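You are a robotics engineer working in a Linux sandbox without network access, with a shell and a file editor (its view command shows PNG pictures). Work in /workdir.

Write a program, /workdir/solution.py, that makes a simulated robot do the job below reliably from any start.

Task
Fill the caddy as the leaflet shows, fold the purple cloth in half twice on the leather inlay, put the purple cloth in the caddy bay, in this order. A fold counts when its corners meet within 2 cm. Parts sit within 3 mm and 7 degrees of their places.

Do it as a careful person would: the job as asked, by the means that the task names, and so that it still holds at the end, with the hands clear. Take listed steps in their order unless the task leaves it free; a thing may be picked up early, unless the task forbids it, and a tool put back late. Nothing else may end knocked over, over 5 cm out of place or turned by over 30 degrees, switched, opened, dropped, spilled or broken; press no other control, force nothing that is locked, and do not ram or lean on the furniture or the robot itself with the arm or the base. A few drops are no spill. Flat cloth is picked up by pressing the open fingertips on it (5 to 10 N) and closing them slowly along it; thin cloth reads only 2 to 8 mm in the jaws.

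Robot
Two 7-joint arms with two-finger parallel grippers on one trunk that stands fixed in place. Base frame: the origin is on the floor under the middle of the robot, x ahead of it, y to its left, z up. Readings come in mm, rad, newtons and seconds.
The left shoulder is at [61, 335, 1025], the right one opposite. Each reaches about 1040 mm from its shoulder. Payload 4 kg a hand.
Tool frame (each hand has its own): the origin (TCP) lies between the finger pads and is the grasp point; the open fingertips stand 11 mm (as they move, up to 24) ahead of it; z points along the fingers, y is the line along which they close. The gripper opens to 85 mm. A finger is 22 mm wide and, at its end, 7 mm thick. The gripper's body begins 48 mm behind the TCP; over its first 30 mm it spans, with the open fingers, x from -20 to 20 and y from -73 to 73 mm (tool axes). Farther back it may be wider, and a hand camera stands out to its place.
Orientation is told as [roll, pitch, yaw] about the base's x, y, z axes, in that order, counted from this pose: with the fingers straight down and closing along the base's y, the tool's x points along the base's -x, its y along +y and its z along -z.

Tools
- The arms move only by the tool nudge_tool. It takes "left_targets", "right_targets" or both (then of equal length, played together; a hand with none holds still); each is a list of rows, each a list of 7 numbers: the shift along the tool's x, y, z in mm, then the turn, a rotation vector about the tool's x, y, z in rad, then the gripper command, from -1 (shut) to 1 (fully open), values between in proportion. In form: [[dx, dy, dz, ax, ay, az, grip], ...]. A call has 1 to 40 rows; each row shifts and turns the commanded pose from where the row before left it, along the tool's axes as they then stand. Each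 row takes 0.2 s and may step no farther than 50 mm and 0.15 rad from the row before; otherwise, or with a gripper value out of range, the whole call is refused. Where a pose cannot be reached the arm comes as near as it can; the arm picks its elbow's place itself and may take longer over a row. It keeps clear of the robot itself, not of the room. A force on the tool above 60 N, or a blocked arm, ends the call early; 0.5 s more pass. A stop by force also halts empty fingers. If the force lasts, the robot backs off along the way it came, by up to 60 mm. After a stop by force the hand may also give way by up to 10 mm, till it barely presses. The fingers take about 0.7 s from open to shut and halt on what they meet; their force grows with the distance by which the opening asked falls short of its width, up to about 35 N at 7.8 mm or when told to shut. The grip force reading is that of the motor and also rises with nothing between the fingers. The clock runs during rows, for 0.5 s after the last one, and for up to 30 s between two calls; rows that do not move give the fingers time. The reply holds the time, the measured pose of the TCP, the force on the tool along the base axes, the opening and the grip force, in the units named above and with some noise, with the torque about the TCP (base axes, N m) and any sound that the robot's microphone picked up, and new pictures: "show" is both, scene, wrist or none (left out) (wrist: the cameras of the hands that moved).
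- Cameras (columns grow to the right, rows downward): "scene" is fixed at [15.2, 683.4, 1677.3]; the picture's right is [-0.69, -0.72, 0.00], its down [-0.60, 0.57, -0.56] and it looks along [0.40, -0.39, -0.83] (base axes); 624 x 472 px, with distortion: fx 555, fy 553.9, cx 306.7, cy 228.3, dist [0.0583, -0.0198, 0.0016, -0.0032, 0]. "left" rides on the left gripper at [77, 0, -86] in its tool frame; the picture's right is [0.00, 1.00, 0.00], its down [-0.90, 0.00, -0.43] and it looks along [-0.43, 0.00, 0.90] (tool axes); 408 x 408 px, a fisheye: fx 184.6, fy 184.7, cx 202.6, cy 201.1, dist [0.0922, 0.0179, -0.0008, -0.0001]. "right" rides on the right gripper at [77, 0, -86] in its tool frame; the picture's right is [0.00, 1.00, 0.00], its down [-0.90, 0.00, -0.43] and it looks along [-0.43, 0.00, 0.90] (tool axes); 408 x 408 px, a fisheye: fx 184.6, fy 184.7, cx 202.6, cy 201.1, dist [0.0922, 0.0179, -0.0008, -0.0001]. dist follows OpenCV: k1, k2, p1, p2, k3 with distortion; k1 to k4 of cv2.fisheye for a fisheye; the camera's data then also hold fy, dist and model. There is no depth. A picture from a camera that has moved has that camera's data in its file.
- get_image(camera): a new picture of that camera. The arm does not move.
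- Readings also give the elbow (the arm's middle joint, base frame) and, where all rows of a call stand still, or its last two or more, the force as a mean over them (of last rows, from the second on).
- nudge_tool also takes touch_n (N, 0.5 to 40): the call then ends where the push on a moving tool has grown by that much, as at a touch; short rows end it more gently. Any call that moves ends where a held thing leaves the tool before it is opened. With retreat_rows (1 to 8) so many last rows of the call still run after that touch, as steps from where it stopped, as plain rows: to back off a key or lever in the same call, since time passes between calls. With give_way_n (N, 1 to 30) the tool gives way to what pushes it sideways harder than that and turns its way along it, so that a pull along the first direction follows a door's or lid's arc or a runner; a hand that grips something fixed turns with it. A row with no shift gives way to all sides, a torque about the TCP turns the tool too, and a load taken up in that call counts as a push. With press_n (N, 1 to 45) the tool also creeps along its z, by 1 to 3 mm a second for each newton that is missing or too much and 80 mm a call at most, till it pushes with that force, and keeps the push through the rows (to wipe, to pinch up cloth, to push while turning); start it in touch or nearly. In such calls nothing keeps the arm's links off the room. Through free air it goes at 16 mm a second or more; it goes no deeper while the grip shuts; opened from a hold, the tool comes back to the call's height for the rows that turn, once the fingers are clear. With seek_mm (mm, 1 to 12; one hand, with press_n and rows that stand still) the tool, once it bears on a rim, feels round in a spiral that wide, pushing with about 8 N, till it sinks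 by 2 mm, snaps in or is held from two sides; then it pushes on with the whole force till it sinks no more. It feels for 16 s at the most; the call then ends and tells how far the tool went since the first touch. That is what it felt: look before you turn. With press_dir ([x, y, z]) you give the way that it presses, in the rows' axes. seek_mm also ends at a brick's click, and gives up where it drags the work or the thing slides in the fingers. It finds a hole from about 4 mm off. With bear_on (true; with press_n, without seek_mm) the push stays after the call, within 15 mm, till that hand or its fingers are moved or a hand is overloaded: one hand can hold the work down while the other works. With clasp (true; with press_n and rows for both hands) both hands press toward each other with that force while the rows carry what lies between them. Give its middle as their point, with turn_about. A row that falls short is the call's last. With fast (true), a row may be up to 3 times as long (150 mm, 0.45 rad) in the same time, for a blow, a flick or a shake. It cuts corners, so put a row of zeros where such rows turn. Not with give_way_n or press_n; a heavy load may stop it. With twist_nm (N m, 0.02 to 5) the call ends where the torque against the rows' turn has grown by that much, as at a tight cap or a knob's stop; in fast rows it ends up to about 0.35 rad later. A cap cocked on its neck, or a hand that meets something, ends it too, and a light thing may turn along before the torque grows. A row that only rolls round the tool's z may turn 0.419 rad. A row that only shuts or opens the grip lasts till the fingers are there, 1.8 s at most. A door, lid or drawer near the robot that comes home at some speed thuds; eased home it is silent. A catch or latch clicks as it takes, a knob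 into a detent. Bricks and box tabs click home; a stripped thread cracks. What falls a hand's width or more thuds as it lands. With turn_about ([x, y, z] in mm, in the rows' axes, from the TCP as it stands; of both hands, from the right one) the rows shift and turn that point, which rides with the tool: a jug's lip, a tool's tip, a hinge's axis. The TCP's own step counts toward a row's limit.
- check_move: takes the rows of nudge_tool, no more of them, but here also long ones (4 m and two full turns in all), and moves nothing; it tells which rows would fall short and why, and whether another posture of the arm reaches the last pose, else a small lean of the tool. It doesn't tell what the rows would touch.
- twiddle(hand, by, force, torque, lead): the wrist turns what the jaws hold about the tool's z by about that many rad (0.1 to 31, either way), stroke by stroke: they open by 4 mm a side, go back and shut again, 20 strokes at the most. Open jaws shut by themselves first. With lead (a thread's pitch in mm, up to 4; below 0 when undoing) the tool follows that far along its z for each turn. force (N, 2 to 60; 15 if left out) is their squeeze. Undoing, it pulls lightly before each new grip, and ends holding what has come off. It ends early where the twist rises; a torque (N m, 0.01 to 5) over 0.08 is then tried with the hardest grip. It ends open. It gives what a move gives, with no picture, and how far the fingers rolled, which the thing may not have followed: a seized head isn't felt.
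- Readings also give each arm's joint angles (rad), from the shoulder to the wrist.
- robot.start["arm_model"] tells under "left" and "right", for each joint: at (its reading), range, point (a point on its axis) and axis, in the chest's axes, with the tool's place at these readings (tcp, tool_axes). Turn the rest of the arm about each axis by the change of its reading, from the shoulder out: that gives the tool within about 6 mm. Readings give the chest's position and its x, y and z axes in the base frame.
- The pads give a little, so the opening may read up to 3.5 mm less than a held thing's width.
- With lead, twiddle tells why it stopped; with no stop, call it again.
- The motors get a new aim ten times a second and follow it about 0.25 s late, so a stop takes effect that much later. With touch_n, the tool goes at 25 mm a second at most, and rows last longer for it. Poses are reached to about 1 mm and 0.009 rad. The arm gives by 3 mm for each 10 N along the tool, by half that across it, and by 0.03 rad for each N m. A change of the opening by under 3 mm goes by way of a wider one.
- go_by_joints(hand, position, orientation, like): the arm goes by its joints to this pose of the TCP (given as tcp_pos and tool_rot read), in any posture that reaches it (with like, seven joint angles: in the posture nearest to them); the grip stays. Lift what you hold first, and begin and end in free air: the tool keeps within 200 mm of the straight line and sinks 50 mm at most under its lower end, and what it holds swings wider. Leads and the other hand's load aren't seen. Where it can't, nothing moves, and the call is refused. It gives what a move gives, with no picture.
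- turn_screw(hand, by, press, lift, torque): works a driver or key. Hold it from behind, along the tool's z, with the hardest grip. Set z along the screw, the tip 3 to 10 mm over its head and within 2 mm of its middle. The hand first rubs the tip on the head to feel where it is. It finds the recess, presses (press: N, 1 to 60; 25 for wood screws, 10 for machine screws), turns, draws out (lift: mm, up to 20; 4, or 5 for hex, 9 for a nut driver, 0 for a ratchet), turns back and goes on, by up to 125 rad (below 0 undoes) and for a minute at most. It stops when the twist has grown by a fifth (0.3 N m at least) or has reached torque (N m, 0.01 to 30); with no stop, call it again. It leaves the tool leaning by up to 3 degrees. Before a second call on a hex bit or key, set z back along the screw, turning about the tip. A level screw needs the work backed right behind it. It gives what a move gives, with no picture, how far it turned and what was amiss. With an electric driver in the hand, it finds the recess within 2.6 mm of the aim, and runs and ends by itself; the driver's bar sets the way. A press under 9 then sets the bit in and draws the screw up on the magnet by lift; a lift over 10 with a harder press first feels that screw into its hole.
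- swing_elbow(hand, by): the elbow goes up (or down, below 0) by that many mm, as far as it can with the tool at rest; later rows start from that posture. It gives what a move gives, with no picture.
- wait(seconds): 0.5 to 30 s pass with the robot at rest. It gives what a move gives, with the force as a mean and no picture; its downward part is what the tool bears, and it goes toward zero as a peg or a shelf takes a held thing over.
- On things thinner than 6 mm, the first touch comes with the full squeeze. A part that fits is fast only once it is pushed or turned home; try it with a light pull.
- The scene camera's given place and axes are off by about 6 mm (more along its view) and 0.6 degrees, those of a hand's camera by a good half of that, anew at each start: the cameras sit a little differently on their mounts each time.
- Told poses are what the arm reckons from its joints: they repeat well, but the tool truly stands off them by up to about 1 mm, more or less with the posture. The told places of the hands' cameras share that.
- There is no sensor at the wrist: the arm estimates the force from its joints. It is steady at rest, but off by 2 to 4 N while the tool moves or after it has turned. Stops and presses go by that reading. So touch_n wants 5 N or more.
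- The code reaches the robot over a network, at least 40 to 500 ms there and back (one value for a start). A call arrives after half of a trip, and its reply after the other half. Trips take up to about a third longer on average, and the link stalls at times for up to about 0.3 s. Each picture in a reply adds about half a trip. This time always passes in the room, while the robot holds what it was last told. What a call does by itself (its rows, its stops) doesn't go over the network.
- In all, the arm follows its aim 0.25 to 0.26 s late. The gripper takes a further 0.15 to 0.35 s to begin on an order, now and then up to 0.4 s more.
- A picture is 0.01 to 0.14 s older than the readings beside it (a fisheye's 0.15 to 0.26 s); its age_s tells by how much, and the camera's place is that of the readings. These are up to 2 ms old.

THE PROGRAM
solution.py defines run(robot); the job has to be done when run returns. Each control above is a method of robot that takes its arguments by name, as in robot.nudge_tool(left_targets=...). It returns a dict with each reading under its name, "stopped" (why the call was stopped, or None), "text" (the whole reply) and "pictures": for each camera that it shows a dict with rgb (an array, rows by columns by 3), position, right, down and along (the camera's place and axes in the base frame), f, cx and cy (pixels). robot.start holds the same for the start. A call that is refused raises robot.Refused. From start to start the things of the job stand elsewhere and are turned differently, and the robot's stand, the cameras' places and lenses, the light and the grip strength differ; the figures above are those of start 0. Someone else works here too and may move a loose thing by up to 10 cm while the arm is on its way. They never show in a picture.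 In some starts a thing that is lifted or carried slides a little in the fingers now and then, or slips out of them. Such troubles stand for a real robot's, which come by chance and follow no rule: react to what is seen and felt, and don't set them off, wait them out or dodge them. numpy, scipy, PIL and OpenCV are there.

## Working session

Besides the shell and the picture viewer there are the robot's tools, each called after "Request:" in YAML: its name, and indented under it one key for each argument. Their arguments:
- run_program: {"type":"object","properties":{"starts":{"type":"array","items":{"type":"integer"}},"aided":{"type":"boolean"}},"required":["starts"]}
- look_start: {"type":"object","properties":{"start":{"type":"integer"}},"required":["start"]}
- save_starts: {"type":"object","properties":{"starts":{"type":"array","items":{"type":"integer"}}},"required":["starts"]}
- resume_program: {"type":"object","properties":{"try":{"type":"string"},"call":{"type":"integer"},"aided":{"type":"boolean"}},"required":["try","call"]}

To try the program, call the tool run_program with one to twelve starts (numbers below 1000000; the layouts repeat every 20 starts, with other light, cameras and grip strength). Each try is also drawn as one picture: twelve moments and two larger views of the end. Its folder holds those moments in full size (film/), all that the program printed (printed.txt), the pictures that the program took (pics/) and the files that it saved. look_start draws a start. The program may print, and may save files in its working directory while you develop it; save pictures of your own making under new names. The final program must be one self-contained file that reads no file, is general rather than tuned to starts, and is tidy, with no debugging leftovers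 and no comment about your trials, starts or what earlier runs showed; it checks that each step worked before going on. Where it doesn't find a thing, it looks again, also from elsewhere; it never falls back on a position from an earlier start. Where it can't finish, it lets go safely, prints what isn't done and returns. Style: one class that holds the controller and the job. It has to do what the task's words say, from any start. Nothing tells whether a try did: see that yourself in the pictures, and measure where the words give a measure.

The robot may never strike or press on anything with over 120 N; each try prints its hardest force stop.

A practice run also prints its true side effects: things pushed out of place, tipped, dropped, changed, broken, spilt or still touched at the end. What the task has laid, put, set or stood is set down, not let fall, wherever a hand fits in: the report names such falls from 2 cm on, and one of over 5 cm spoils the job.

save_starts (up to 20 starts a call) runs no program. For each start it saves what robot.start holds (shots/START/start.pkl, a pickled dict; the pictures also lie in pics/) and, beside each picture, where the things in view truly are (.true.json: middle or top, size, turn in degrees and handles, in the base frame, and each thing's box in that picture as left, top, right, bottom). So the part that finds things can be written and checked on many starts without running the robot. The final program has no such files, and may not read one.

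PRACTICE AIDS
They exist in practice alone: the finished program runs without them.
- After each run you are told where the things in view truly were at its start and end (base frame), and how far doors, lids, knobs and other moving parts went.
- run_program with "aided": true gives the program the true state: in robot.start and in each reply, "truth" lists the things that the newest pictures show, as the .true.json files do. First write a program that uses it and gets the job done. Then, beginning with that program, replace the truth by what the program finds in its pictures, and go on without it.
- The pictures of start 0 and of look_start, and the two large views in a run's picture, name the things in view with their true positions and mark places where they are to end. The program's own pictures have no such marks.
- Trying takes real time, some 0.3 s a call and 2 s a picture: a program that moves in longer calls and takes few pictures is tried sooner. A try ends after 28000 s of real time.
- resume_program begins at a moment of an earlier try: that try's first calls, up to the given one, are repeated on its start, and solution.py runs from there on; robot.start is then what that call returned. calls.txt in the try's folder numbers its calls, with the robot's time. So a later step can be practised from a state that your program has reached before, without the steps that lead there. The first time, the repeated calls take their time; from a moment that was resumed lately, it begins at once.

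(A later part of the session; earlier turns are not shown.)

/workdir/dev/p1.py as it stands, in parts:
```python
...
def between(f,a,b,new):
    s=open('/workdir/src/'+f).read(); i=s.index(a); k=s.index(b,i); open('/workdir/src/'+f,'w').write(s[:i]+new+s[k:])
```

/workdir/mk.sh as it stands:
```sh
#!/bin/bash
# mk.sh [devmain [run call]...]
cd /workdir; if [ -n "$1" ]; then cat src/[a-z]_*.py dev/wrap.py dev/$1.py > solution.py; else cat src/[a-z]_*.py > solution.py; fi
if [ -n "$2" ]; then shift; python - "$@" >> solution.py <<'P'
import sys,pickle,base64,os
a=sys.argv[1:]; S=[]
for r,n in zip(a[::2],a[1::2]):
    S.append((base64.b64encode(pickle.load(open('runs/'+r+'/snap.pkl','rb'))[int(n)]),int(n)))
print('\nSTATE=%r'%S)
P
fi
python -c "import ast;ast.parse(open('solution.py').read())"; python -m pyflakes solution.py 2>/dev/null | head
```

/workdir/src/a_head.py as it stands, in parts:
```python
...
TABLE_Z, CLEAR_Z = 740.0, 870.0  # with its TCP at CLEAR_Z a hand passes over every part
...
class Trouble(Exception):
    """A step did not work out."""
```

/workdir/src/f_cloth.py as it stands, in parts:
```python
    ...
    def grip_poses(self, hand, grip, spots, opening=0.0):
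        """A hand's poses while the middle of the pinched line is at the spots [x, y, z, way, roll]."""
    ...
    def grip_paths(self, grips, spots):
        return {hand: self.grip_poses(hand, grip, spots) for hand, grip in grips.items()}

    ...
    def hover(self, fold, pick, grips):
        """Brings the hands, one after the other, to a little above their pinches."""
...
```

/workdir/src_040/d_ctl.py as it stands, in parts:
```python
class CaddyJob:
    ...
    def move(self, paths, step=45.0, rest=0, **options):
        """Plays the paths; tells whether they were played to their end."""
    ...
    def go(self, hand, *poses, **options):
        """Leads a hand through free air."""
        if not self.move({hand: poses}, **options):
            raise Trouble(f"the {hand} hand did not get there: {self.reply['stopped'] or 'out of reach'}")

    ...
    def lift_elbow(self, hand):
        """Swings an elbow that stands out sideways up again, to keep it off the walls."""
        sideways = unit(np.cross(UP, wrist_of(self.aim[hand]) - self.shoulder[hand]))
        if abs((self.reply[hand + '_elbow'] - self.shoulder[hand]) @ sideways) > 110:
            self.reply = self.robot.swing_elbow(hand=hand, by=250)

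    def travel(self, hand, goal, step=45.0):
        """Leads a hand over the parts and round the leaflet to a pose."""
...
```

```bash
cd /workdir && cat src/b_geom.py src/c_xcloth.py && cat dev/m13.py dev/m3.py dev/m12.py dev/m0.py && cat dev/cn.sh
```

```text
# ---------------------------------------------------------------- geometry

def norm(v):
    return np.linalg.norm(v, axis=-1)


def unit(v):
    return v / (norm(v)[..., None] + 1e-12)


def wrap(angle, period=360):
    return (angle + period / 2) % period - period / 2


def toward(angle):
    """The level unit vector with this azimuth."""
    a = np.radians(angle)
    return np.stack([np.cos(a), np.sin(a), 0 * a], -1)


def azimuth(v):
    return np.degrees(np.arctan2(v[..., 1], v[..., 0]))


def yawed(angle):
    return Rotation.from_euler('z', angle, degrees=True).as_matrix()


def placed(spot, points):
    """Points given on a thing, in the base frame; spot is the thing's [x, y, z, yaw]."""
    return spot[:3] + np.asarray(points, float) @ yawed(spot[3]).T


def raised(pose, by):
    return pose + np.array([0, 0, by, 0, 0, 0])


def tool_axes(pose):
    angles = np.asarray(pose, float)[..., [3, 5, 4]] * [1, 1, -1]
    axes = Rotation.from_euler('ZXY', angles.reshape(-1, 3), degrees=True).as_matrix() @ FINGERS_DOWN
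    return axes.reshape(*angles.shape, 3)


def wrist_of(pose):
    return pose[..., :3] - HAND_LENGTH * tool_axes(pose)[..., 2]


def poses_at(point, headings, tilts):
    return np.array([[*point, heading, tilt, 0] for heading in headings for tilt in tilts], float)


def camera_over(point, z, angles):
    """The pose with its TCP at the height z and its camera straight above the point."""
    return np.r_[(point - tool_axes([0, 0, 0, *angles]) @ CAMERA_PLACE)[:2], z, angles]


def tip_length(opening):
    """How far the fingertips stand ahead of the TCP."""
    return max(11.0, np.sqrt(57.15 ** 2 - (opening / 2 - 5) ** 2) - 32.8)


def tips_at(point, angles, opening=0.0):
    """The pose with the middle of the fingertips over the point and their lowest edge level with it."""
    pose = np.concatenate(np.broadcast_arrays(point, angles), -1, dtype=float)
    axes = tool_axes(pose)
    pose[..., :3] -= axes[..., 2] * tip_length(opening)
    pose[..., 2] += abs(axes[..., 2, :2]) @ [10, opening / 2 + 6]
    return pose


def arm_strain(shoulder, poses):
    """For each pose, 0 where the arm stands easily, rising to 1 near a joint's end or a straight wrist."""
    poses = np.atleast_2d(poses)
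    axes = tool_axes(poses)
    fingers, camera = axes[:, :, 2], axes[:, :, 0]
    reach = wrist_of(poses) - shoulder
    span, out = norm(reach), unit(reach)
    sideways = unit(np.cross(UP, out))
    bend = np.clip((FOREARM ** 2 + span ** 2 - UPPER_ARM ** 2) / (2 * FOREARM * span), -1, 1)[:, None]
    forearm = out * bend - np.cross(out, sideways) * np.sqrt(1 - bend ** 2)
    pitch = np.degrees(np.arccos(np.clip((forearm * fingers).sum(1), -1, 1)))
    hinge = unit(np.cross(forearm, fingers) + 0.3 * sideways)
    twist = np.degrees(np.arctan2((camera * hinge).sum(1), (camera * np.cross(fingers, hinge)).sum(1)))
    return np.max([0 * span, (span - 650) / 60, (350 - span) / 70, (abs(twist) - 100) / 38,
                   (pitch - 92) / 18, (35 - pitch) / 25], 0)


def hand_clearance(poses, opening, points):
    """For each pose, the least distance between the hand with its camera and the points."""
    poses = np.atleast_2d(poses)
    tip, half = tip_length(opening), opening / 2
    boxes = np.array([  # from and to along the tool's x, half the size along its y, from and to along its z
        (-11, 11, half + 7.5, tip - 18, tip), (-14, 14, half + 14, tip - 38, tip - 18),
        (-20, 20, half + 31, tip - 60, tip - 38), (-38, 38, 73, -140, tip - 60),
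        (0, 100, 45, -140, -70), (-65, 65, 65, -330, -110)])
    local = np.einsum('npi,nij->npj', points - poses[:, None, :3], tool_axes(poses))
    x, y, z = (local[..., i, None] for i in range(3))
    gaps = (np.maximum(boxes[:, 0] - x, x - boxes[:, 1]), abs(y) - boxes[:, 2],
            np.maximum(boxes[:, 3] - z, z - boxes[:, 4]))
    return np.sqrt(sum(np.maximum(gap, 0) ** 2 for gap in gaps).min(axis=(1, 2)))


def hull_points(part, foot, axis=UP):
    """Points spread over the surface of a part."""
    first = unit(np.cross(axis, [0.6, 0.8, 0.01]))
    ring = toward(np.arange(0, 360, 30.0))[:, :2] @ np.array([first, np.cross(axis, first)])
    heights = np.linspace(0, part.height, 7)
    radii = [max(r for low, high, r, _ in part.bands if low - 6 <= h <= high + 6) for h in heights]
    return np.vstack([foot + h * axis + r * ring for h, r in zip(heights, radii)])


# ---------------------------------------------------------------- the cloth

def find_cloth(view, middle, z):
    """The outline of the largest purple patch at the height z, or None without one."""
    grid = level_grid(np.r_[middle[:2], z], 320, 1.0)
    purple = (np.nan_to_num(seen_at([view], 'purple', grid)) > 0.5).astype(np.uint8)
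    patches, _ = cv2.findContours(cv2.morphologyEx(purple, cv2.MORPH_OPEN, np.ones((3, 3))),
                                  cv2.RETR_EXTERNAL, cv2.CHAIN_APPROX_NONE)
    patch = max(patches, key=cv2.contourArea, default=None)
    if patch is None or cv2.contourArea(patch) < 2500:
        return None
    border = grid[patch[:, 0, 1], patch[:, 0, 0]]
    yaw = cv2.minAreaRect(border[:, :2].astype(np.float32))[2]
    outward = border @ yawed(yaw) @ CORNERS.T
    weights = np.exp((outward - outward.max(0)) / 1.5)
    return Outline((weights / weights.sum(0)).T @ border, border, cv2.contourArea(patch))


def cloth_axis(cloth, near):
    """The direction of the cloth's sides that is nearest to an azimuth."""
    sides = cloth.corners - np.roll(cloth.corners, 1, 0)
    direction = azimuth((norm(sides)[:, None] ** 2 * toward(4 * azimuth(sides))).sum(0)) / 4
    return near + wrap(direction - near, 90)


def cloth_size(cloth, direction):
    """Its extent along a direction and across it."""
    return np.ptp(cloth.border @ yawed(direction), axis=0)[:2]


def pinch_points(cloth, fold):
    """Each hand's point on the line through the middles of the cloth's left and right side."""
    corners = cloth.corners[(cloth.corners @ toward(cloth_axis(cloth, fold.start[2]) + 90)).argsort()]
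    right, left = corners[:2].mean(0), corners[2:].mean(0)
    middle, axes = (left + right) / 2, yawed(azimuth(left - right) - 90)
    border = (cloth.border - middle) @ axes
    across = border[abs(border[:, 0]) < 22, 1]
    return {hand: middle + (across[side * across > 0].mean() - side * inset) * axes[:, 1]
            for hand, side, inset in zip(HANDS, (1, -1), fold.insets)}


def has_moved(cloth, view):
    """Whether the picture shows purple outside the part of the outline that is near the camera."""
    border = cloth.border[norm(cloth.border - view.place) < 220]
    outside = border + 12 * unit(border - cloth.corners.mean(0))
    return np.sum(seen_at([view], 'purple', outside) > 0.5) > 30
def look3(j,tag,m,way):
    j.move({'left':[j.aim['left']]},show='wrist'); C=tcorners()[[3,0,1,2]]
    D=(C-np.r_[m[:2],740])@yawed(way)
    say('     ',tag,j.robot.n,'w',j.width('left'),'along',D[:,0].round().astype(int),'across',D[:,1].round().astype(int),'z',D[:,2].astype(int),'spread %.0f'%spread(C))
def main(j):
    h='left'; way=cloth_axis(j.cloth,-95); m=np.r_[j.cloth.corners.mean(0)[:2],TABLE_Z+3]
    def to(p,w,roll=0,head=0,**k): return j.move({h:[np.r_[tips_at(p,[way+head,0,roll],w),w]]},**k)
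    def shut(): j.set_jaws([h],0,rest=5)
    def hover(p):
        RUB0(j,{h:22},5); to(p+[0,0,5],22,step=5); shut()
    def roll(p):
        to(p+[0,0,1],16,step=5,rest=3); to(p+[0,0,1],16,35,step=8,rest=1); shut(); to(p+[0,0,1],0,step=8)
    def shift(p):
        RUB0(j,{h:26},5); to(p+[0,0,10],26,step=5); q=p+6*toward(way+90); to(q+[0,0,10],30,rest=2); to(q+[0,0,3],30,rest=1); RUB0(j,{h:0},9)
    def twist(p):
        to(p+[0,0,1],16,step=5,rest=3); to(p+[0,0,1],16,0,25,step=8,rest=1); shut(); to(p+[0,0,1],0,step=8)
    M=[hover,roll,shift,twist]; k=0
    j.travel(h,np.r_[tips_at(m+[0,0,60],[way,0,0],80),80]); look3(j,'start',m,way)
    for aside in (0,6,-3,3,-6,0,6):
        p=placed(np.r_[m,way],[10,aside,0])
        to(p+[0,0,45],80,rest=2); to(p+[0,0,5],80,step=15,rest=1); RUB0(j,{h:0},9)
        out=['aside %d w %.1f'%(aside,j.width(h))]
        for _ in range(4):
            if j.width(h)<7: break
            M[k%4](p); out.append('%s %.1f'%(M[k%4].__name__,j.width(h))); k+=1
        say(' '.join(out))
        to(p+[0,0,25],0,step=10,rest=1); look3(j,'lift',m,way)
        to(p+[0,0,4],0,step=10); RUB0(j,{h:80},5); j.lift_hands([h],50); look3(j,'after',m,way)
def main(j):
    j.fold_cloth(FOLDS[1])
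    j.stow_cloth()
def main(j):
    fold=FOLDS[1]
    say(cstate(j) if 'purple cloth' in T else '')
    pick,grips=j.plan_pinch(fold); j.hover(fold,pick,grips); lay=j.plan_lay(fold,pick,grips); j.look()
    ok=j.pinch(fold,pick,grips); pk(j,'pinch')
    if not ok: return
    pick,half=j.pinched_line(fold,ftips(j))
    G={h:g._replace(across=np.sign(g.across)*(half-0.5)) for h,g in grips.items()}
    j.move(j.grip_paths(G,j.lift_spots(pick,lay)),step=15,rest=2); pk(j,'hang')
    j.move(j.grip_paths(G,lay[1:]),step=15); pk(j,'end')
    j.set_jaws(HANDS,24)
    slant = np.sin(np.radians(lay[-1, 4])) * toward(lay[-1, 3])
    for ahead, up in ((32, 25), (52, 70)):
        spot = lay[-1] + [*(ahead * slant + up * UP), 0, -up * lay[-1, 4] / 250]
        j.leave({hand: poses[0] for hand, poses in j.grip_paths(G, spot).items()}, step=12)
    j.withdraw(); j.look_at_cloth(0.75 * lay[-1] + 0.25 * lay[0])
def main(j): j.work()
#!/bin/bash
# cloth notes of a run number
for R in /workdir/runs/$1_*; do echo "== ${R##*/}"; grep -E "TROUBLE|STOP|MOVED|SOUND|set down|^cloth|  lay|rub|pinch_m|Error|^end|spy|^VAR" $R/notes.txt | grep -v "held thing left" | awk '/MOVED/{if(m++>2)next}1' | cut -c1-150; done
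```

```bash
cd /workdir && cat src/e_parts.py
```

```text
    # ------------------------------------------------------------ finding things

    def survey(self):
        """Finds the inlay, the leaflet and the caddy from high up, and calibrates the camera on the caddy."""
        self.move({hand: [raised(self.aim[hand], HOME[hand][2] - self.aim[hand][2])] for hand in HANDS})
        for hand in reversed(HANDS):
            self.ease_arm(hand, HOME[hand])
        view, views = self.look([450, 170, 1060, -10, 25, 0]), []
        self.cast = np.median(view.tone[view.clear > 0, :2], 0) - ROOM_HUE
        for stations in (((450, 170), (420, -90), (450, 430)), ((380, 480), (560, 400), (580, 150), (520, -60))):
            views += [self.look([x, y, 1060, self.bearing('left', [x, y, 0]) / 2, 25, 0]) for x, y in stations]
            found = [find_inlay(views), find_leaflet(views),
                     find_caddy(views, PARTS, WORK_MIDDLE, WORK_HALF, np.arange(0, 360, 3.0))]
            if min(score for _, score in found) > 0.35:
                break
        else:
            raise Trouble('the inlay, the leaflet or the caddy is not in sight')
        self.inlay, self.leaflet, self.caddy = (spot for spot, _ in found)
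        self.leaflet_points = leaflet_points(self.leaflet)
        holes = placed(self.caddy, [96, 0, 0])
        views += [self.look(camera_over(holes + [0, aside, 0], CLEAR_Z, [heading, tilt, 0]))
                  for aside, heading, tilt in ((-30, -70, 0), (0, 0, 10), (30, 70, 0))]
        self.find_holes(views[-2])
        for _ in range(2):
            self.caddy, self.mount, _ = fit_caddy(views[-3:] + views[:3:2], self.caddy, PARTS, self.mount)
        for view in views:
            view.remount(self.mount)
        self.inlay, self.leaflet = find_inlay(views)[0], find_leaflet(views[:-3])[0]
        self.leaflet_points = leaflet_points(self.leaflet)

    def find_holes(self, view):
        """Finds the caddy anew, near where it was, and fits it to its free holes."""
        for back in (0, 60, 120):
            if back:
                view = self.look(camera_over(placed(self.caddy, [90 - back, 0, 0]), CLEAR_Z + back, [0, 15, 0]))
            spot, score = find_caddy([view], self.waiting, self.caddy, 130, self.caddy[3] + np.arange(-45, 46, 2.0))
            if score > 0.25:
                self.caddy = spot
                if self.waiting:
                    self.caddy = fit_caddy([view], spot, self.waiting)[0]
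                return
        raise Trouble('the caddy is not in sight')

    def hole(self, part):
        return placed(self.caddy, [*part.hole[:2], 0])

    def on_table(self, points):
        """Which points lie where a loose part may be: on the table or in the bay, and not under the leaflet."""
        on_leaflet, on_caddy = ((points - spot[:3]) @ yawed(spot[3]) for spot in (self.leaflet, self.caddy))
        return ((points[..., 0] > self.inlay[0] - INLAY_SIDE / 2 - 35)
                & ((on_leaflet[..., 0] < -5) | (abs(on_leaflet[..., 1]) > LEAFLET_WIDTH / 2))
                & ((abs(on_caddy[..., :2]) > CADDY_SIZE / 2 + 6).any(-1)
                   | (abs(on_caddy[..., :2] - BAY_MIDDLE) < BAY_SIZE / 2 - 7).all(-1)))

    def search(self, views, parts, grid):
        """Notes where the parts are, standing or else lying, so that no two share a place."""
        for part in parts:
            self.seen.pop(part, None)
        for lying in (False, True):
            missing = [part for part in parts if part not in self.seen or self.seen[part].score < 0.4]
            allowed = self.on_table(grid)
            for other in set(self.seen) - set(missing):
                allowed &= norm((grid - middle_of(other, self.seen[other]))[..., :2]) > other.width / 2 + 5
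            found = [(part, self.seen.pop(part)) for part in missing if part in self.seen]
            found += [(part, sighting) for part in missing for sighting in sightings(views, part, grid, allowed, lying)]
            for part, sighting in sorted(found, key=lambda pair: -pair[1].score):
                taken = any(norm((middle_of(other, there) - middle_of(part, sighting))[:2]) < 22
                            for other, there in self.seen.items())
                if sighting.score > 0.17 and part not in self.seen and not taken:
                    self.seen[part] = sighting

    def scan(self, thorough=False):
        """Looks over the table for all the waiting parts, and once more from elsewhere if one is missing."""
        grid = level_grid(WORK_MIDDLE + 2 * UP, WORK_HALF, 4.0)
        views, (x, y) = [], self.inlay[:2]
        rounds = ([(-140, -30), (-140, -200), (-140, -370), (70, -370), (70, -200), (70, -30)],
                  [(40, 150), (-40, 300), (-140, 150), (-40, -110), (-40, -450), (170, -300)])
        for stations in rounds:
            for ahead, aside in stations:
                point = np.array([max(x + ahead, 300), y + aside, CLEAR_Z + 50])
                poses = poses_at(point, [self.bearing('left', point) * 0.6], range(0, 60, 10))
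                costs = self.awkwardness('left', poses, FULL_OPENING, self.leaflet_points, 50)
                best = (costs + abs(poses[:, 4] - 20 * (ahead > 0)) / 100).argmin()
                if costs[best] < 10:
                    views.append(self.look(poses[best]))
            self.search(views, self.waiting, grid)
            if sum(seen.score > 0.35 for seen in self.seen.values()) == len(self.waiting) and not thorough:
                break

    def obstacles(self, but):
        """Points on the leaflet and on all the parts but one."""
        loose = [hull_points(part, seen.foot, seen.axis) for part, seen in self.seen.items() if part != but]
        stowed = [hull_points(part, self.hole(part) - HOLE_DEPTH * UP) for part in PARTS if part not in self.waiting]
        return np.vstack([self.leaflet_points, *loose, *stowed])

    def locate(self, part):
        """Looks at a part closely from two sides; gives those views."""
        for _ in range(3):
            if part not in self.seen:
                break
            middle = middle_of(part, self.seen[part])
            views, bearing = [], self.bearing('left', middle)
            for side in (1, -1):
                station = middle + 85 * toward(bearing + side * 120)
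                poses = np.array([camera_over(station, CLEAR_Z, [bearing + turn, tilt, 0])
                                  for turn in (0, -40, 40) for tilt in range(0, 60, 10)])
                costs = self.awkwardness('left', poses, FULL_OPENING, self.leaflet_points, 40)
                views.append(self.look(poses[(costs + np.arange(len(poses)) / 20).argmin()]))
            self.seen[part] = fit_part(views, part, *self.seen[part][:2], 10.0)
            if self.seen[part].score < 0.22:
                self.search(views, [part], level_grid(np.r_[middle[:2], TABLE_Z + 2], 130, 4.0))
            if part in self.seen and norm(middle_of(part, self.seen[part]) - middle) < 20:
                return views
        raise Trouble(f'the {part.name} is not where it was')

    # ------------------------------------------------------------ filling the caddy

    def best_hold(self, part, poses, opening, extra=0.0):
        """The easiest of the poses at which the fingers may come down round a part or leave it."""
        obstacles = self.obstacles(part)
        costs = np.max([self.awkwardness('left', raised(poses, up), opening, obstacles) for up in (0, 30, 70)], 0)
        best = (costs + extra).argmin()
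        if costs[best] >= 10:
            raise Trouble(f'there is no room for the hand at the {part.name}')
        return poses[best]

    def check_hold(self, part):
        if abs(self.width('left') - part.width + 1) > 3.5:
            raise Trouble(f'the {part.name} is not in the fingers')

    def grasp_pose(self, part, opening):
        seen = self.seen[part]
        if seen.axis[2] < 0.5:
            return self.best_hold(part, self.lying_grasps(part, seen), opening)
        headings = self.bearing('left', seen.foot) + np.arange(-120, 121, 15)
        poses = poses_at(seen.foot + part.grip_at * UP, headings, range(0, 70, 10))
        poses[:, 2] += poses[:, 4] / 12
        return self.best_hold(part, poses, opening, poses[:, 4] / 40 + abs(poses[:, 3] - headings.mean() / 2) / 200)

    def grasp(self, part):
        """Takes a part and lifts it, after a last look from right above it."""
        opening = min(part.width + 24, FULL_OPENING)
        for leeway in (3.5, 8):
            views = self.locate(part)
            seen, goal = self.seen[part], self.grasp_pose(part, opening)
            self.travel('left', np.r_[raised(goal, CLEAR_Z - 15 - goal[2]), opening])
            views.append(self.look())
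            check = fit_part(views[-1:], part, seen.foot, seen.axis)
            if check.score > 0.4 / leeway and norm((check.foot - seen.foot)[:2]) < leeway:
                break
        else:
            raise Trouble(f'the {part.name} has moved')
        self.seen[part] = fit_part(views, part, seen.foot, seen.axis, 3.0)
        goal[:2] += (middle_of(part, self.seen[part]) - middle_of(part, seen))[:2]
        if self.feel('left', goal, 6) and self.pose('left')[2] > goal[2] + 4:
            raise Trouble(f'the fingers met something at the {part.name}')
        self.settle({'left': goal})
        self.set_jaws(['left'], 0, rest=4)
        self.check_hold(part)
        seen, offset = self.seen[part], self.pose('left')[:3] - self.seen[part].foot
        turn = 90 * np.sign(seen.axis @ toward(goal[3])) * (seen.axis[2] < 0.5)
        forward = toward(goal[3]) if turn == 0 else -np.sign(turn) * UP
        self.held = Hold(part, goal[4] + turn, offset @ forward, offset @ seen.axis)
        self.go('left', raised(goal, self.carry_height() - goal[2]), step=25)
        self.check_hold(part)

    def lying_grasps(self, part, seen):
        """Grasps from which a quarter turn of the wrist stands a lying part up."""
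        point, poses = seen.foot + seen.axis * (part.height - 18), []
        for turn, tilts in ((0, (-25, -15)), (180, (55, 65))):
            for tilt in tilts:
                angles = [self.facing('left', point, azimuth(seen.axis) + turn), tilt, 0]
                lowest = tips_at(np.r_[point[:2], seen.foot[2] - part.width / 2 + 3], angles, part.width)
                poses.append(lowest if lowest[2] > point[2] else np.r_[point, angles])
        return np.array(poses)

    def carry_height(self):
        return max(CLEAR_Z - 15, TABLE_Z + 95 + self.held.up)

    def holding_at(self, foot, headings):
        """The poses that hold the part upright with its foot at a point."""
        poses = poses_at(foot + self.held.up * UP, headings, [self.held.tilt])
        poses[:, :3] += self.held.ahead * toward(poses[:, 3])
        return poses

    def release(self):
        """Opens the fingers a little and draws them up and off the part."""
        part, self.held = self.held.part, None
        self.set_jaws(['left'], part.width + 9)
        pose = self.aim['left']
        self.go('left', raised(pose, 40), np.r_[raised(pose, CLEAR_Z - pose[2]), FULL_OPENING], step=25)

    def set_down(self):
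        """Stands the held part on a free place of the inlay."""
        part = self.held.part
        feet = placed(self.inlay, level_grid(np.zeros(3), 120, 60).reshape(-1, 3))
        feet = feet[norm((feet[:, None] - self.obstacles(part))[..., :2]).min(1) > 60]
        poses = np.vstack([self.holding_at(foot, self.bearing('left', foot) + np.arange(-120, 121, 30)) for foot in feet])
        away = norm((poses - self.aim['left'])[:, :2]) / 1500 + abs(poses[:, 3] - self.aim['left'][3]) / 400
        goal = self.best_hold(part, poses, FULL_OPENING, away + norm((poses[:, :3] - self.inlay[:3])[:, :2]) / 400)
        self.travel('left', raised(goal, self.carry_height() - goal[2]), step=30)
        self.go('left', raised(goal, 15), step=20)
        self.feel('left', raised(goal, -15), 6)
        self.seen[part] = Sighting(np.r_[goal[:2], TABLE_Z], UP, 1.0, 0.0)
        self.release()

    def insert(self):
        """Sinks the held part into its hole; tells whether it went in."""
        part = self.held.part
        headings = self.bearing('left', self.hole(part)) + np.arange(-105, 106, 15)
        poses = self.holding_at(self.hole(part) - HOLE_DEPTH * UP, headings)
        angles = self.best_hold(part, poses, part.width + 9, abs(headings - self.aim['left'][3]) / 300)[3:]
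        for _ in range(3):
            behind = self.hole(part) - (77 + angles[1] / 2) * toward(angles[0])
            self.travel('left', np.r_[behind[:2], self.carry_height(), angles], step=30)
            view = self.look()
            self.check_hold(part)
            spot, _, share = fit_caddy([view], self.caddy, [part])
            if share > 0.6 and norm(spot[:2] - self.caddy[:2]) < 3:
                break
            self.find_holes(view)
        else:
            raise Trouble(f'the hole of the {part.name} is not clear')
        self.caddy = spot
        rim = self.holding_at(self.hole(part), angles[:1])[0]
        self.go('left', raised(rim, self.carry_height() - rim[2]), raised(rim, 10), step=20)
        self.settle({'left': raised(rim, 10)})
        self.feel('left', raised(rim, -HOLE_DEPTH - 8))
        if self.pose('left')[2] > rim[2] - 15:
            down = [float(x) for x in -UP @ tool_axes(rim)]
            self.move({'left': [self.aim['left']]}, rest=2, press_n=10, seek_mm=6, press_dir=down)
        self.check_hold(part)
        if self.pose('left')[2] > rim[2] - 12:
            self.go('left', raised(rim, self.carry_height() - rim[2]), step=20)
            return False
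        self.release()
        return True

    def check_caddy(self):
        """Puts each part whose hole shows empty back among the waiting ones."""
        view = self.look(camera_over(placed(self.caddy, [20, 0, 0]), CLEAR_Z + 30, [0, 15, 0]))
        self.waiting = [part for part in PARTS if fit_caddy([view], self.caddy, [part])[2] > 0.85]
        if self.waiting:
            raise Trouble(f'the {self.waiting[0].name} is not in its hole')

    def stow(self, part):
        """One go at bringing a part into its hole. A part that lies or is held askew is stood up for the next go."""
        self.grasp(part)
        if not -10 < self.held.tilt < 45 or not self.insert():
            self.set_down()
            return
        self.waiting.remove(part)
        del self.seen[part]

    def recover(self):
        """Frees the left hand after trouble: what it still holds is set down."""
        if self.held and self.width('left') > self.held.part.width - 5:
            self.set_down()
        self.held, pose = None, self.aim['left']
        self.set_jaws(['left'], min(FULL_OPENING, self.width('left') + 12))
        self.move({'left': [raised(pose, max(0, CLEAR_Z - pose[2]))]}, step=25)
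        self.set_jaws(['left'], FULL_OPENING)
        self.ease_arm('left', HOME['left'])

    def fill_caddy(self):
        self.scan()
        troubles = 0
        for _ in range(4 * len(PARTS)):
            try:
                if not self.waiting:
                    return self.check_caddy()
                self.stow(self.waiting[0])
                if self.reply['left_joint angles'][5] < 0.2:
                    self.ease_arm('left', HOME['left'])
            except Trouble as trouble:
                troubles += 1
                print(f'Looking again: {trouble}.')
                self.recover()
                if troubles == 8:
                    break
                self.scan(thorough=troubles > 2)
        raise Trouble('not all parts went in')
```

```bash
cd /workdir && ls runs | tail -30; cat runs/056*/notes.txt; tail -5 runs/056*/calls.txt | cut -c1-300; for r in runs/040*; do echo $r; grep -E "cloth|rub|pinch|lay|TROUBLE|STOP" $r/notes.txt | cut -c1-200; done
```

```text
035_start147
036_start147
037_start147
038_start147
039_start147
040_start152
040_start153
040_start155
040_start159
041_start153
042_start153
043_start153
044_start153
045_start153
046_start201
046_start202
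046_start203
046_start204
046_start205
046_start206
047_start203
048_start203
049_start201
050_start205
051_start204
052_start153
053_start153
054_start153
055_start153
056_start153
   STOP 187 387.2 nudge_tool ight hand out of reach, approached as far as the arm can: row 12 (row 12: the arm would meet the other arm; short by 11.0 mm and 0.0 rad)
right joints allow a turn about the tool's z of: [5.585, 0.0]
 [606.2, 143.2, 869.5]
Traceback (most recent call last):
  File "solution.py", line 1313, in run
    try: main(j)
         ~~~~^^^
  File "solution.py", line 1358, in main
    pick,grips=j.plan_pinch(fold._replace(insets=(IN_L,IN_R))); j.hover(fold,pick,grips); lay=j.plan_lay(fold,pick,grips); show('start')
                                                                ~~~~~~~^^^^^^^^^^^^^^^^^
  File "solution.py", line 1112, in hover
    self.travel(hand, np.r_[above[:2], CLEAR_Z, above[3:], opening])
    ~~~~~~~~~~~^^^^^^^^^^^^^^^^^^^^^^^^^^^^^^^^^^^^^^^^^^^^^^^^^^^^^
  File "solution.py", line 714, in travel
    self.go(hand, np.r_[middle, goal[6:]], last, goal[:6], step=step)
    ~~~~~~~^^^^^^^^^^^^^^^^^^^^^^^^^^^^^^^^^^^^^^^^^^^^^^^^^^^^^^^^^^
  File "solution.py", line 671, in go
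    raise Trouble(f"the {hand} hand did not get there: {self.reply['stopped'] or 'out of reach'}")
<run_path>.Trouble: the right hand did not get there: out of reach

end 187 387.2 elbow 86.19999999999999 186
183 372.1 s nudge_tool
184 372.9 s nudge_tool
185 374.7 s nudge_tool
186 380.3 s nudge_tool
187 387.2 s nudge_tool
runs/040_start152
cloth 169 seen [[543, -32], [563, 210], [318, 233], [298, -9]] area 60253.0 size [255.8 253.3] 
  lay 174 [340.  175.5 866.   -8.    0. ] [508.3 151.9 746.   -8.    0. ]
  rub 180 {'left': (44, 0), 'right': (44, 0)} w [2.5, 4.0] tips [array([440.4, 209.8, 742.4]), array([417.4, -16.4, 743. ])] q [array([-0.6,  0.6,  0.5,  0.9]), array([-0.5,  0.5,  0.5,  0.4])]
cloth 190 seen [[502, 25], [539, 273], [418, 293], [386, 52]] area 29745.0 size [128.4 254.5] 
cloth 192 seen [[503, 23], [540, 274], [418, 294], [385, 51]] area 30266.0 size [129.1 257.2] 
  lay 198 [445. 290. 876. -95.  15.] [428.9 105.7 746.  -95.   50. ]
  rub 204 {'left': (60, 0), 'right': (52, 0)} w [10.8, 3.2] tips [array([497.5, 160.3, 743.1]), array([411.3, 172.5, 743. ])] q [array([ 0.1, -0.1,  0.9, -0.1]), array([-0.6,  0.8,  1. ,  1.4])]
  rub 205 {'left': (0, 70), 'right': (0, 62)} w [70.9, 61.9] tips [array([495.2, 160. , 734.8]), array([410.2, 171.6, 737.1])] q [array([ 0.1, -0.1,  0.9, -0.1]), array([-0.6,  0.8,  1. ,  1.4])]
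cloth 211 seen [[511, 26], [540, 264], [419, 284], [391, 41]] area 29293.0 size [131.  247.8] 
  lay 216 [445. 290. 876. -95.  15.] [428.9 105.7 746.  -95.   50. ]
  rub 222 {'left': (60, 0), 'right': (52, 0)} w [11.2, 3.6] tips [array([499. , 152.1, 742.6]), array([412.8, 161.8, 743.2])] q [array([ 0.1, -0.1,  0.9, -0.2]), array([-0.6,  0.8,  1. ,  1.5])]
  rub 223 {'left': (0, 70), 'right': (0, 62)} w [70.9, 62.3] tips [array([496.4, 152.3, 735.1]), array([411.5, 161. , 737.5])] q [array([ 0.1, -0.1,  0.9, -0.2]), array([-0.6,  0.8,  1. ,  1.5])]
cloth 229 seen [[513, 25], [541, 259], [419, 279], [393, 36]] area 28953.5 size [131.4 246.7] 
  lay 234 [445. 290. 876. -95.  15.] [428.9 105.7 746.  -95.   50. ]
  rub 240 {'left': (60, 0), 'right': (52, 0)} w [2.9, 3.6] tips [array([497.9, 148.1, 742.5]), array([414.7, 156.2, 743.4])] q [array([ 0. , -0.1,  0.9, -0.2]), array([-0.6,  0.9,  1. ,  1.4])]
cloth 250 seen [[486, 76], [515, 189], [393, 211], [379, 96]] area 15373.0 size [128.8 130.9] 
  rub 256 {'left': (80, 0)} w [10.8] tips [array([444.7, 143.2, 742.9])] q [array([-0.2,  0.3,  0.5, -0.5])]
  rub 260 {'left': (0, 80)} w [81.4] tips [array([357.3, 422.1, 736. ])] q [array([-0.1,  0.1,  0.3,  0.2])]
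cloth 265 seen [[399, 334], [420, 437], [302, 438], [308, 367]] area 10824.0 size [126.4 119.4] 
  rub 271 {'left': (80, 0)} w [13.3] tips [array([357.1, 394.6, 747.8])] q [array([-0.1,  0.2,  0.3,  0.1])]
  rub 275 {'left': (0, 80)} w [81.7] tips [array([362.3, 420. , 734.3])] q [array([-0.1,  0.2,  0.3,  0.1])]
cloth 278 seen [[415, 363], [412, 431], [310, 439], [297, 371]] area 8401.5 size [130.9  93.6] 
runs/040_start153
cloth 165 seen [[690, 5], [693, 250], [446, 257], [443, 11]] area 61556.0 size [258.3 256. ] 
  lay 170 [409.1 171.3 866.   -8.    0. ] [577.4 147.7 746.   -8.    0. ]
  rub 173 {'left': (44, 0), 'right': (44, 0)} w [2.0, 2.0] tips [array([569.4, 241.6, 742.9]), array([564.4,  11.7, 742.9])] q [array([-0.3,  0. ,  0.7,  1.5]), array([-0.4,  0.2,  0.8,  0.9])]
cloth 182 seen [[573, 20], [608, 272], [485, 290], [455, 46]] area 30552.0 size [130.7 257.2] 
cloth 184 seen [[574, 19], [608, 273], [485, 290], [454, 45]] area 31042.5 size [131.8 259.5] 
  lay 189 [473.2 290.  876.  -95.   15. ] [457.1 105.7 746.  -95.   50. ]
   STOP 193 395.2 nudge_tool stopped in row 10 (left hand): the held thing left the tool; the commanded pose is now the measured one [571.9, 154.8, 764.6]
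  rub 193 {'left': (60, 0), 'right': (52, 0)} w [46.4, 35.2] tips [array([568. , 155.2, 740.8]), array([479.1, 168.2, 741.3])] q [array([ 0.1, -0.1,  1.1, -0.1]), array([ 0.3, -0.1,  0.9,  2.1])]
  rub 194 {'left': (0, 70), 'right': (0, 62)} w [70.9, 62.0] tips [array([567.1, 155.3, 734.8]), array([480.4, 167.7, 736.3])] q [array([ 0.1, -0.1,  1. , -0.1]), array([ 0.3, -0.1,  0.9,  2.1])]
cloth 201 seen [[583, 21], [613, 269], [490, 286], [461, 42]] area 30176.0 size [130.1 254.2] 
  lay 207 [471.8 290.  876.  -95.   15. ] [455.7 105.7 746.  -95.   50. ]
  rub 213 {'left': (60, 0), 'right': (52, 0)} w [2.3, 3.6] tips [array([572.1, 153.2, 743.1]), array([487.4, 163.4, 742.8])] q [array([-0.2,  0.1,  1.1, -0.3]), array([-0.6,  0.8,  1.1,  1.6])]
cloth 223 seen [[524, 88], [531, 199], [408, 208], [409, 86]] area 15738.5 size [131.2 132.1] 
  rub 229 {'left': (80, 0)} w [11.6] tips [array([470.2, 142.9, 743.4])] q [array([-0.2,  0.3,  0.6, -0.6])]
  rub 233 {'left': (0, 80)} w [80.3] tips [array([511.7, 421.8, 735.3])] q [array([-0.2,  0.2,  0.6,  0. ])]
cloth 236 seen [[556, 339], [576, 455], [454, 479], [442, 372]] area 14116.0 size [132.9 126.1] 
runs/040_start155
   TROUBLE in grasp 85 the polish bottle is not in the fingers
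   STOP 176 387.4 nudge_tool stopped in row 2 (left hand): the held thing left the tool; the commanded pose is now the measured one [734.0, 171.9, 889.0]
   TROUBLE in insert 176 the left hand did not get there: stopped in row 2 (left hand): the held thing left the tool; the commanded pose is now the measured one
cloth 254 seen [[689, 156], [693, 400], [446, 407], [442, 162]] area 61001.5 size [257.1 255.2] 
  lay 260 [390.  233.5 866.    0.    0. ] [560.  233.5 746.    0.    0. ]
  rub 264 {'left': (44, 0), 'right': (44, 0)} w [2.8, 2.4] tips [array([570.4, 392.4, 742.5]), array([564. , 164.5, 742.9])] q [array([-0.5,  0.3,  0.8,  1.6]), array([-0.3,  0.2,  1. ,  0.7])]
cloth 274 seen [[571, 108], [573, 361], [450, 362], [452, 118]] area 30260.0 size [129.3 255. ] 
cloth 276 seen [[571, 107], [574, 362], [450, 363], [451, 117]] area 30804.0 size [130.2 258. ] 
  lay 282 [472.9 306.9 876.  -95.   15. ] [456.7 122.6 746.  -95.   50. ]
  rub 288 {'left': (60, 0), 'right': (52, 0)} w [8.8, 4.0] tips [array([548.3, 241.2, 743.1]), array([461.5, 240.8, 743.3])] q [array([-0.1,  0. ,  1. , -0.2]), array([-0.4,  0.7,  1. ,  1.7])]
  rub 289 {'left': (0, 70), 'right': (0, 62)} w [70.4, 62.0] tips [array([545.7, 240.6, 735.2]), array([459.6, 239.5, 738. ])] q [array([-0.1,  0. ,  1. , -0.2]), array([-0.4,  0.7,  1. ,  1.7])]
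cloth 296 seen [[576, 110], [587, 341], [465, 357], [455, 114]] area 28682.0 size [134.4 245.4] 
  lay 302 [471.7 306.8 876.  -95.   15. ] [455.6 122.5 746.  -95.   50. ]
  rub 306 {'left': (60, 0), 'right': (52, 0)} w [2.4, 2.8] tips [array([550.3, 232.7, 742.7]), array([467. , 236. , 744.1])] q [array([-0.1,  0. ,  1. , -0.2]), array([-0.4,  0.7,  1. ,  1.7])]
cloth 316 seen [[514, 92], [542, 200], [425, 227], [405, 106]] area 15675.0 size [131.2 132.1] 
  rub 322 {'left': (80, 0)} w [11.2] tips [array([472.8, 154.4, 742.6])] q [array([-0. ,  0. ,  0.6, -0.2])]
  rub 326 {'left': (0, 80)} w [80.8] tips [array([510.6, 574.8, 736. ])] q [array([ 0. , -0.1,  0.7,  0.6])]
cloth 331 seen [[569, 481], [575, 580], [457, 609], [450, 489]] area 13869.5 size [131.8 127.8] 
  rub 337 {'left': (80, 0)} w [4.4] tips [array([515.2, 541.6, 746.8])] q [array([ 0. , -0. ,  0.7,  0.6])]
  rub 341 {'left': (0, 80)} w [80.4] tips [array([510.8, 579.2, 734.8])] q [array([ 0. , -0.1,  0.7,  0.6])]
cloth 344 seen [[566, 518], [565, 613], [450, 635], [458, 526]] area 12747.5 size [134.2 114.4] 
runs/040_start159
cloth 175 seen [[343, -9], [570, 61], [502, 294], [267, 221]] area 60154.5 size [257.3 253.2] 
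  lay 181 [340. 200. 866.   0.   0.] [510. 200. 746.   0.   0.]
  rub 187 {'left': (44, 0), 'right': (44, 0)} w [2.1, 2.1] tips [array([385.8, 246.7, 742.4]), array([454.7,  29.3, 742.7])] q [array([-0.4,  0.4,  0.2,  0.7]), array([-0.3,  0.1,  0.6,  1.1])]
cloth 198 seen [[404, 83], [523, 71], [520, 321], [400, 326]] area 29691.0 size [128.3 256.8] 
cloth 200 seen [[404, 82], [523, 70], [521, 322], [400, 327]] area 30134.5 size [128.5 258.7] 
  lay 206 [445. 290. 876. -95.  15.] [428.9 105.7 746.  -95.   50. ]
  rub 212 {'left': (60, 0), 'right': (52, 0)} w [2.7, 2.3] tips [array([499.9, 207. , 743.3]), array([414. , 208.1, 742.8])] q [array([ 0.1, -0.1,  0.9, -0.1]), array([-0.6,  0.8,  1. ,  1.6])]
cloth 221 seen [[492, 87], [504, 205], [383, 220], [385, 90]] area 16288.0 size [130.4 134.8] 
  rub 227 {'left': (80, 0)} w [5.2] tips [array([442.7, 149.5, 742.5])] q [array([-0.1,  0.1,  0.5, -0.5])]
  rub 231 {'left': (0, 80)} w [84.4] tips [array([356.9, 471.9, 733.5])] q [array([-0. , -0. ,  0.3,  0.5])]
   STOP 232 489.6 nudge_tool stopped in row 3 (left hand): the held thing left the tool; the commanded pose is now the measured one [357.7, 471.2, 779.3]
cloth 235 seen [[295, 433], [397, 408], [415, 516], [296, 515]] area 12404.0 size [133.9 114.9] 
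```

```bash
cd /workdir && grep -n "def hover" -A16 src_040/f_cloth.py; grep -n "def plan_pinch" -A16 src_040/f_cloth.py; grep -n "def pinch_points" -A16 src_040/c_xcloth.py; grep -n "^FOLDS" -A10 src_040/a_head.py; cat dev/t29.py; cat dev/p1.py; cat dev/all.py
```

```text
95:    def hover(self, fold, pick, grips):
96-        """Brings the hands, one after the other, to a little above their pinches."""
97-        for (hand, grip), opening in zip(grips.items(), fold.openings):
98-            above = self.grip_poses(hand, grip._replace(across=grip.across + 30 * np.sign(grip.across)), pick)[0]
99-            if hand == 'right':
100-                self.travel(hand, np.r_[min(above[0], 400), self.inlay[1] - 330, CLEAR_Z + 70, above[3:]])
101-            self.travel(hand, np.r_[above[:2], CLEAR_Z, above[3:], opening])
102-        if not self.move(self.grip_paths(grips, pick + [0, 0, 45, 0, 0])):
103-            raise Trouble('the hands do not get to the cloth')
104-
105-    def has_cloth(self, hands, most=8.0):
106-        return all(0.7 < self.width(hand) < most for hand in hands)
107-
108-    def pinch(self, fold, pick, grips):
109-        """Pinches the cloth with both hands; tells whether it sits flat in both."""
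110-        openings = dict(zip(HANDS, fold.openings))
111-        goals = {hand: self.grip_poses(hand, grips[hand], pick, openings[hand])[0] for hand in HANDS}
47:    def plan_pinch(self, fold):
48-        """The spot where the cloth is pinched, and each hand's grip, leaning outward no more than its reach asks."""
49-        pick, half = self.pinched_line(fold, pinch_points(self.cloth, fold))
50-        spots, grips = self.lift_spots(pick, self.lay_spots(fold, half)), {}
51-        for hand, side in zip(HANDS, (1, -1)):
52-            for lean in range(10, 36, 5):
53-                grips[hand] = Grip(side * half, fold.cameras, lean)
54-                if norm(wrist_of(self.grip_poses(hand, grips[hand], spots)) - self.shoulder[hand]).max() < 690:
55-                    break
56-        return pick, grips
57-
58-    def plan_lay(self, fold, pick, grips):
59-        """A path for the fold that both arms can follow from where they are."""
60-        obstacles = self.obstacles(None)
61-        for change in sorted(product((0, -30, 30, 60), (0, -30, 30, -60), (0, -8, 8, -16)), key=lambda c: norm(np.multiply(c, [1, 1, 3]))):
62-            lay = self.lay_spots(fold, abs(grips['left'].across), change)
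63-            paths = self.grip_paths(grips, np.vstack([pick, self.lift_spots(pick, lay)[1:], lay[1:]]))
33:def pinch_points(cloth, fold):
34-    """Each hand's point on the line that halves the cloth's open sides at a right angle."""
35-    corners = cloth.corners[(cloth.corners @ toward(cloth_axis(cloth, fold.start[2]) + 90)).argsort()[::-1]]
36-    sides = np.array([pair[(pair @ toward(fold.start[2])).argsort()] for pair in (corners[:2], corners[2:])])
37-    back, front = np.average(sides, 0, fold.open_sides)
38-    axes = yawed(azimuth(front - back))
39-    middle = (front + back) / 2 + fold.shift * axes[:, 0]
40-    border = (cloth.border - middle) @ axes
41-    across = border[abs(border[:, 0]) < 22, 1]
42-    return {hand: middle + (across[side * across > side * across.mean()].mean() - side * inset) * axes[:, 1]
43-            for hand, side, inset in zip(HANDS, (1, -1), fold.insets)}
44-
45-
46-def has_moved(cloth, view):
47-    """Whether the picture shows purple outside the outline."""
48-    outside = cloth.border + 12 * unit(cloth.border - cloth.corners.mean(0))
49-    return np.mean(seen_at([view], 'purple', outside) > 0.5) > 0.1
73:FOLDS = (
74-    Fold((340, 200, 0), -1, (1, 1), (9, 9), (44, 44), -2.5, (CLOTH_SIDE / 2, CLOTH_SIDE),
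75-         ((0, 125, 0), (0, 122, 0), (10, 115, 0), (60, 92, 0), (100, 65, 0), (135, 32, 0), (160, 12, 0), (170, 5, 0))),
76-    Fold((445, 290, -95), 1, (0, 1), (24, 11), (60, 52), 0, (CLOTH_SIDE / 2, CLOTH_SIDE / 2),
77-         ((0, 135, 15), (0, 122, 15), (20, 108, 20), (70, 90, 35), (115, 63, 50), (145, 32, 50), (170, 13, 50),
78-          (185, 5, 50))),
79-)
80-Grip = namedtuple('Grip', 'across camera lean')  # a hand's place on the middle line, and how it stands there
81-Sighting = namedtuple('Sighting', 'foot axis score contrast')
82-Outline = namedtuple('Outline', 'corners border area')  # the cloth from above; its corners go anticlockwise
83-# How the left hand holds a part when that is upright: its tilt, and its TCP from the part's foot.
exec(open('/workdir/dev/lib.py').read())
for run in sorted(glob.glob('/workdir/runs/046_*')+glob.glob('/workdir/runs/040_*')):
    st=pickle.load(open(run+'/state.pkl','rb')); S=pickle.load(open(run+'/snap.pkl','rb')); out=[]
    for t,r in pickle.load(open(run+'/log.pkl','rb')):
        if t.startswith('move/fold_cloth') or 'pinch_middle' in t or 'carry_cloth' in t:
            c=Outline(*pickle.loads(S[r['n']-1])['cloth']); v=View(r,st['mount'],st['cast'])
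            def cnt(c):
                b=c.border[norm(c.border-v.place)<220]; o=b+12*unit(b-c.corners.mean(0)); return int(np.sum(seen_at([v],'purple',o)>0.5))
            out.append((cnt(c),min(cnt(Outline(c.corners+d,c.border+d,0)) for d in 20*toward(np.arange(0,360,45)))))
    print(run[-3:],out)
import re
def sub(f,a,b):
    s=open('/workdir/src/'+f).read(); assert s.count(a)==1,(f,a,s.count(a)); open('/workdir/src/'+f,'w').write(s.replace(a,b))
def between(f,a,b,new):
    s=open('/workdir/src/'+f).read(); i=s.index(a); k=s.index(b,i); open('/workdir/src/'+f,'w').write(s[:i]+new+s[k:])
# all.py cols scale [run] : all logged pictures of the last run, cropped round the fingers -> v/a.png
import sys,pickle,glob
sys.path.insert(0,'/workdir/dev')
from sheet import sheet
R=sorted(glob.glob('/workdir/runs/*'))[-int(sys.argv[3]) if len(sys.argv)>3 else -1]
ims=[];names=[]
for t,r in pickle.load(open(R+'/log.pkl','rb')):
    for c,p in r['pictures'].items(): ims.append(p['rgb'][80:330,70:340].copy()); names.append('%d %s'%(r['n'],c[0]))
sheet(ims,'/workdir/v/a.png',int(sys.argv[1]),float(sys.argv[2]),names)
```

```bash
cd /workdir && cat > /tmp/e.py <<'E'
exec(open('/workdir/dev/p1.py').read())
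between('f_cloth.py','    def hover(','    def has_cloth','''    def hover(self, fold, pick, grips):
        """Brings the hands, one after the other, to a little above their pinches."""
        above = {}
        for (hand, grip), opening, out in zip(grips.items(), fold.openings, (45, -30)):
            pose = self.grip_poses(hand, grip._replace(across=grip.across + out), pick)[0]
            above[hand] = np.r_[pose[:2], CLEAR_Z, pose[3:], opening]
        self.travel('left', above['left'])
        self.travel('right', np.r_[min(above['right'][0], 400), self.inlay[1] - 330, CLEAR_Z + 70, above['right'][3:]])
        self.lift_elbow('right')
        self.go('right', above['right'])
        if not self.move(self.grip_paths(grips, pick + [0, 0, 45, 0, 0])):
            raise Trouble('the hands do not get to the cloth')

''')
E
python /tmp/e.py && ./mk.sh m17 040_start153 184 040_start155 276 040_start152 192 040_start159 200
```

```text
(no output)
```

Request:
resume_program:
  try: "040_start153"
  call: 184
  aided: true

```text
start 153: the program ran to its end; ended at 386 s after 3 calls; force stops 0; side effects: none; picture: runs/057_start153/film.png
truly, at the start (base frame, mm): silver dip jar middle [680.0, -125.0, 769.0], turned -64.0 degrees; polish bottle middle [631.0, 55.0, 781.0], turned 125.0 degrees; rinse bottle middle [483.0, -107.0, 781.0], turned -26.0 degrees; rouge stick middle [540.0, 14.0, 770.0], turned -177.0 degrees; swab tube middle [478.0, -269.0, 772.0], turned -116.0 degrees; wax stick middle [524.0, -43.0, 770.0], turned -87.0 degrees; dusting brush middle [588.0, -163.0, 780.0], turned 57.0 degrees; purple cloth middle [572.0, 129.0, 740.0], its own corners [[444.0, 259.0, 741.0], [439.0, 10.0, 741.0], [692.0, 3.0,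 741.0], [696.0, 252.0, 742.0]], 100% lying open; leather inlay top [570.0, 130.0, 740.0], turned -90.0 degrees; caddy bay top [508.0, 420.0, 745.0], turned -90.0 degrees; caddy middle [565.0, 420.0, 754.0], turned -90.0 degrees; grey goods tray middle [565.0, -145.0, 745.0], turned -90.0 degrees; silver care set leaflet middle [897.0, 182.0, 873.0], turned -75.0 degrees
truly, at the end (base frame, mm): silver dip jar middle [689.0, 481.0, 770.0], turned -29.0 degrees; polish bottle middle [692.0, 417.0, 785.0], turned 68.0 degrees; rinse bottle middle [691.0, 358.0, 782.0], turned -37.0 degrees; rouge stick middle [630.0, 486.0, 774.0], turned 127.0 degrees; swab tube middle [631.0, 439.0, 777.0], turned -141.0 degrees; wax stick middle [631.0, 393.0, 775.0], turned -56.0 degrees; dusting brush middle [630.0, 350.0, 781.0], turned 26.0 degrees; purple cloth middle [529.0, 157.0, 742.0], its own corners [[484.0, 292.0, 742.0], [452.0, 45.0, 741.0], [455.0, 43.0, 741.0], [493.0, 289.0, 741.0]], 54% lying open; leather inlay top [570.0, 130.0, 740.0], turned -90.0 degrees; caddy bay top [508.0, 420.0, 745.0], turned -90.0 degrees; silver care set leaflet middle [897.0, 182.0, 873.0], turned -75.0 degrees; caddy middle [565.0, 420.0, 754.0], turned -90.0 degrees; grey goods tray middle [565.0, -145.0, 745.0], turned -90.0 degrees
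     ~~~~^^^
  File "solution.py", line 1361, in main
    pick,grips=j.plan_pinch(fold._replace(insets=(IN_L,IN_R))); j.hover(fold,pick,grips); lay=j.plan_lay(fold,pick,grips); show('start')
                                                                ~~~~~~~^^^^^^^^^^^^^^^^^
  File "solution.py", line 1115, in hover
    self.go('right', above['right'])
    ~~~~~~~^^^^^^^^^^^^^^^^^^^^^^^^^
  File "solution.py", line 671, in go
    raise Trouble(f"the {hand} hand did not get there: {self.reply['stopped'] or 'out of reach'}")
<run_path>.Trouble: the right hand did not get there: out of reach
```

```bash
cd /workdir; cat $(ls -d runs/* | tail -1)/notes.txt | cut -c1-260
```

```text
   STOP 187 385.9 nudge_tool ght hand out of reach, approached as far as the arm can: row 8 (row 8: the arm would meet the other arm; short by 11.0 mm and 0.0 rad)
right joints allow a turn about the tool's z of: [1.047, -0.349]
 [621.5, 140.6, 870.1]
Traceback (most recent call last):
  File "solution.py", line 1316, in run
    try: main(j)
         ~~~~^^^
  File "solution.py", line 1361, in main
    pick,grips=j.plan_pinch(fold._replace(insets=(IN_L,IN_R))); j.hover(fold,pick,grips); lay=j.plan_lay(fold,pick,grips); show('start')
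                                                                ~~~~~~~^^^^^^^^^^^^^^^^^
  File "solution.py", line 1115, in hover
    self.go('right', above['right'])
    ~~~~~~~^^^^^^^^^^^^^^^^^^^^^^^^^
  File "solution.py", line 671, in go
    raise Trouble(f"the {hand} hand did not get there: {self.reply['stopped'] or 'out of reach'}")
<run_path>.Trouble: the right hand did not get there: out of reach

end 187 385.9 elbow 85.19999999999999 186
```

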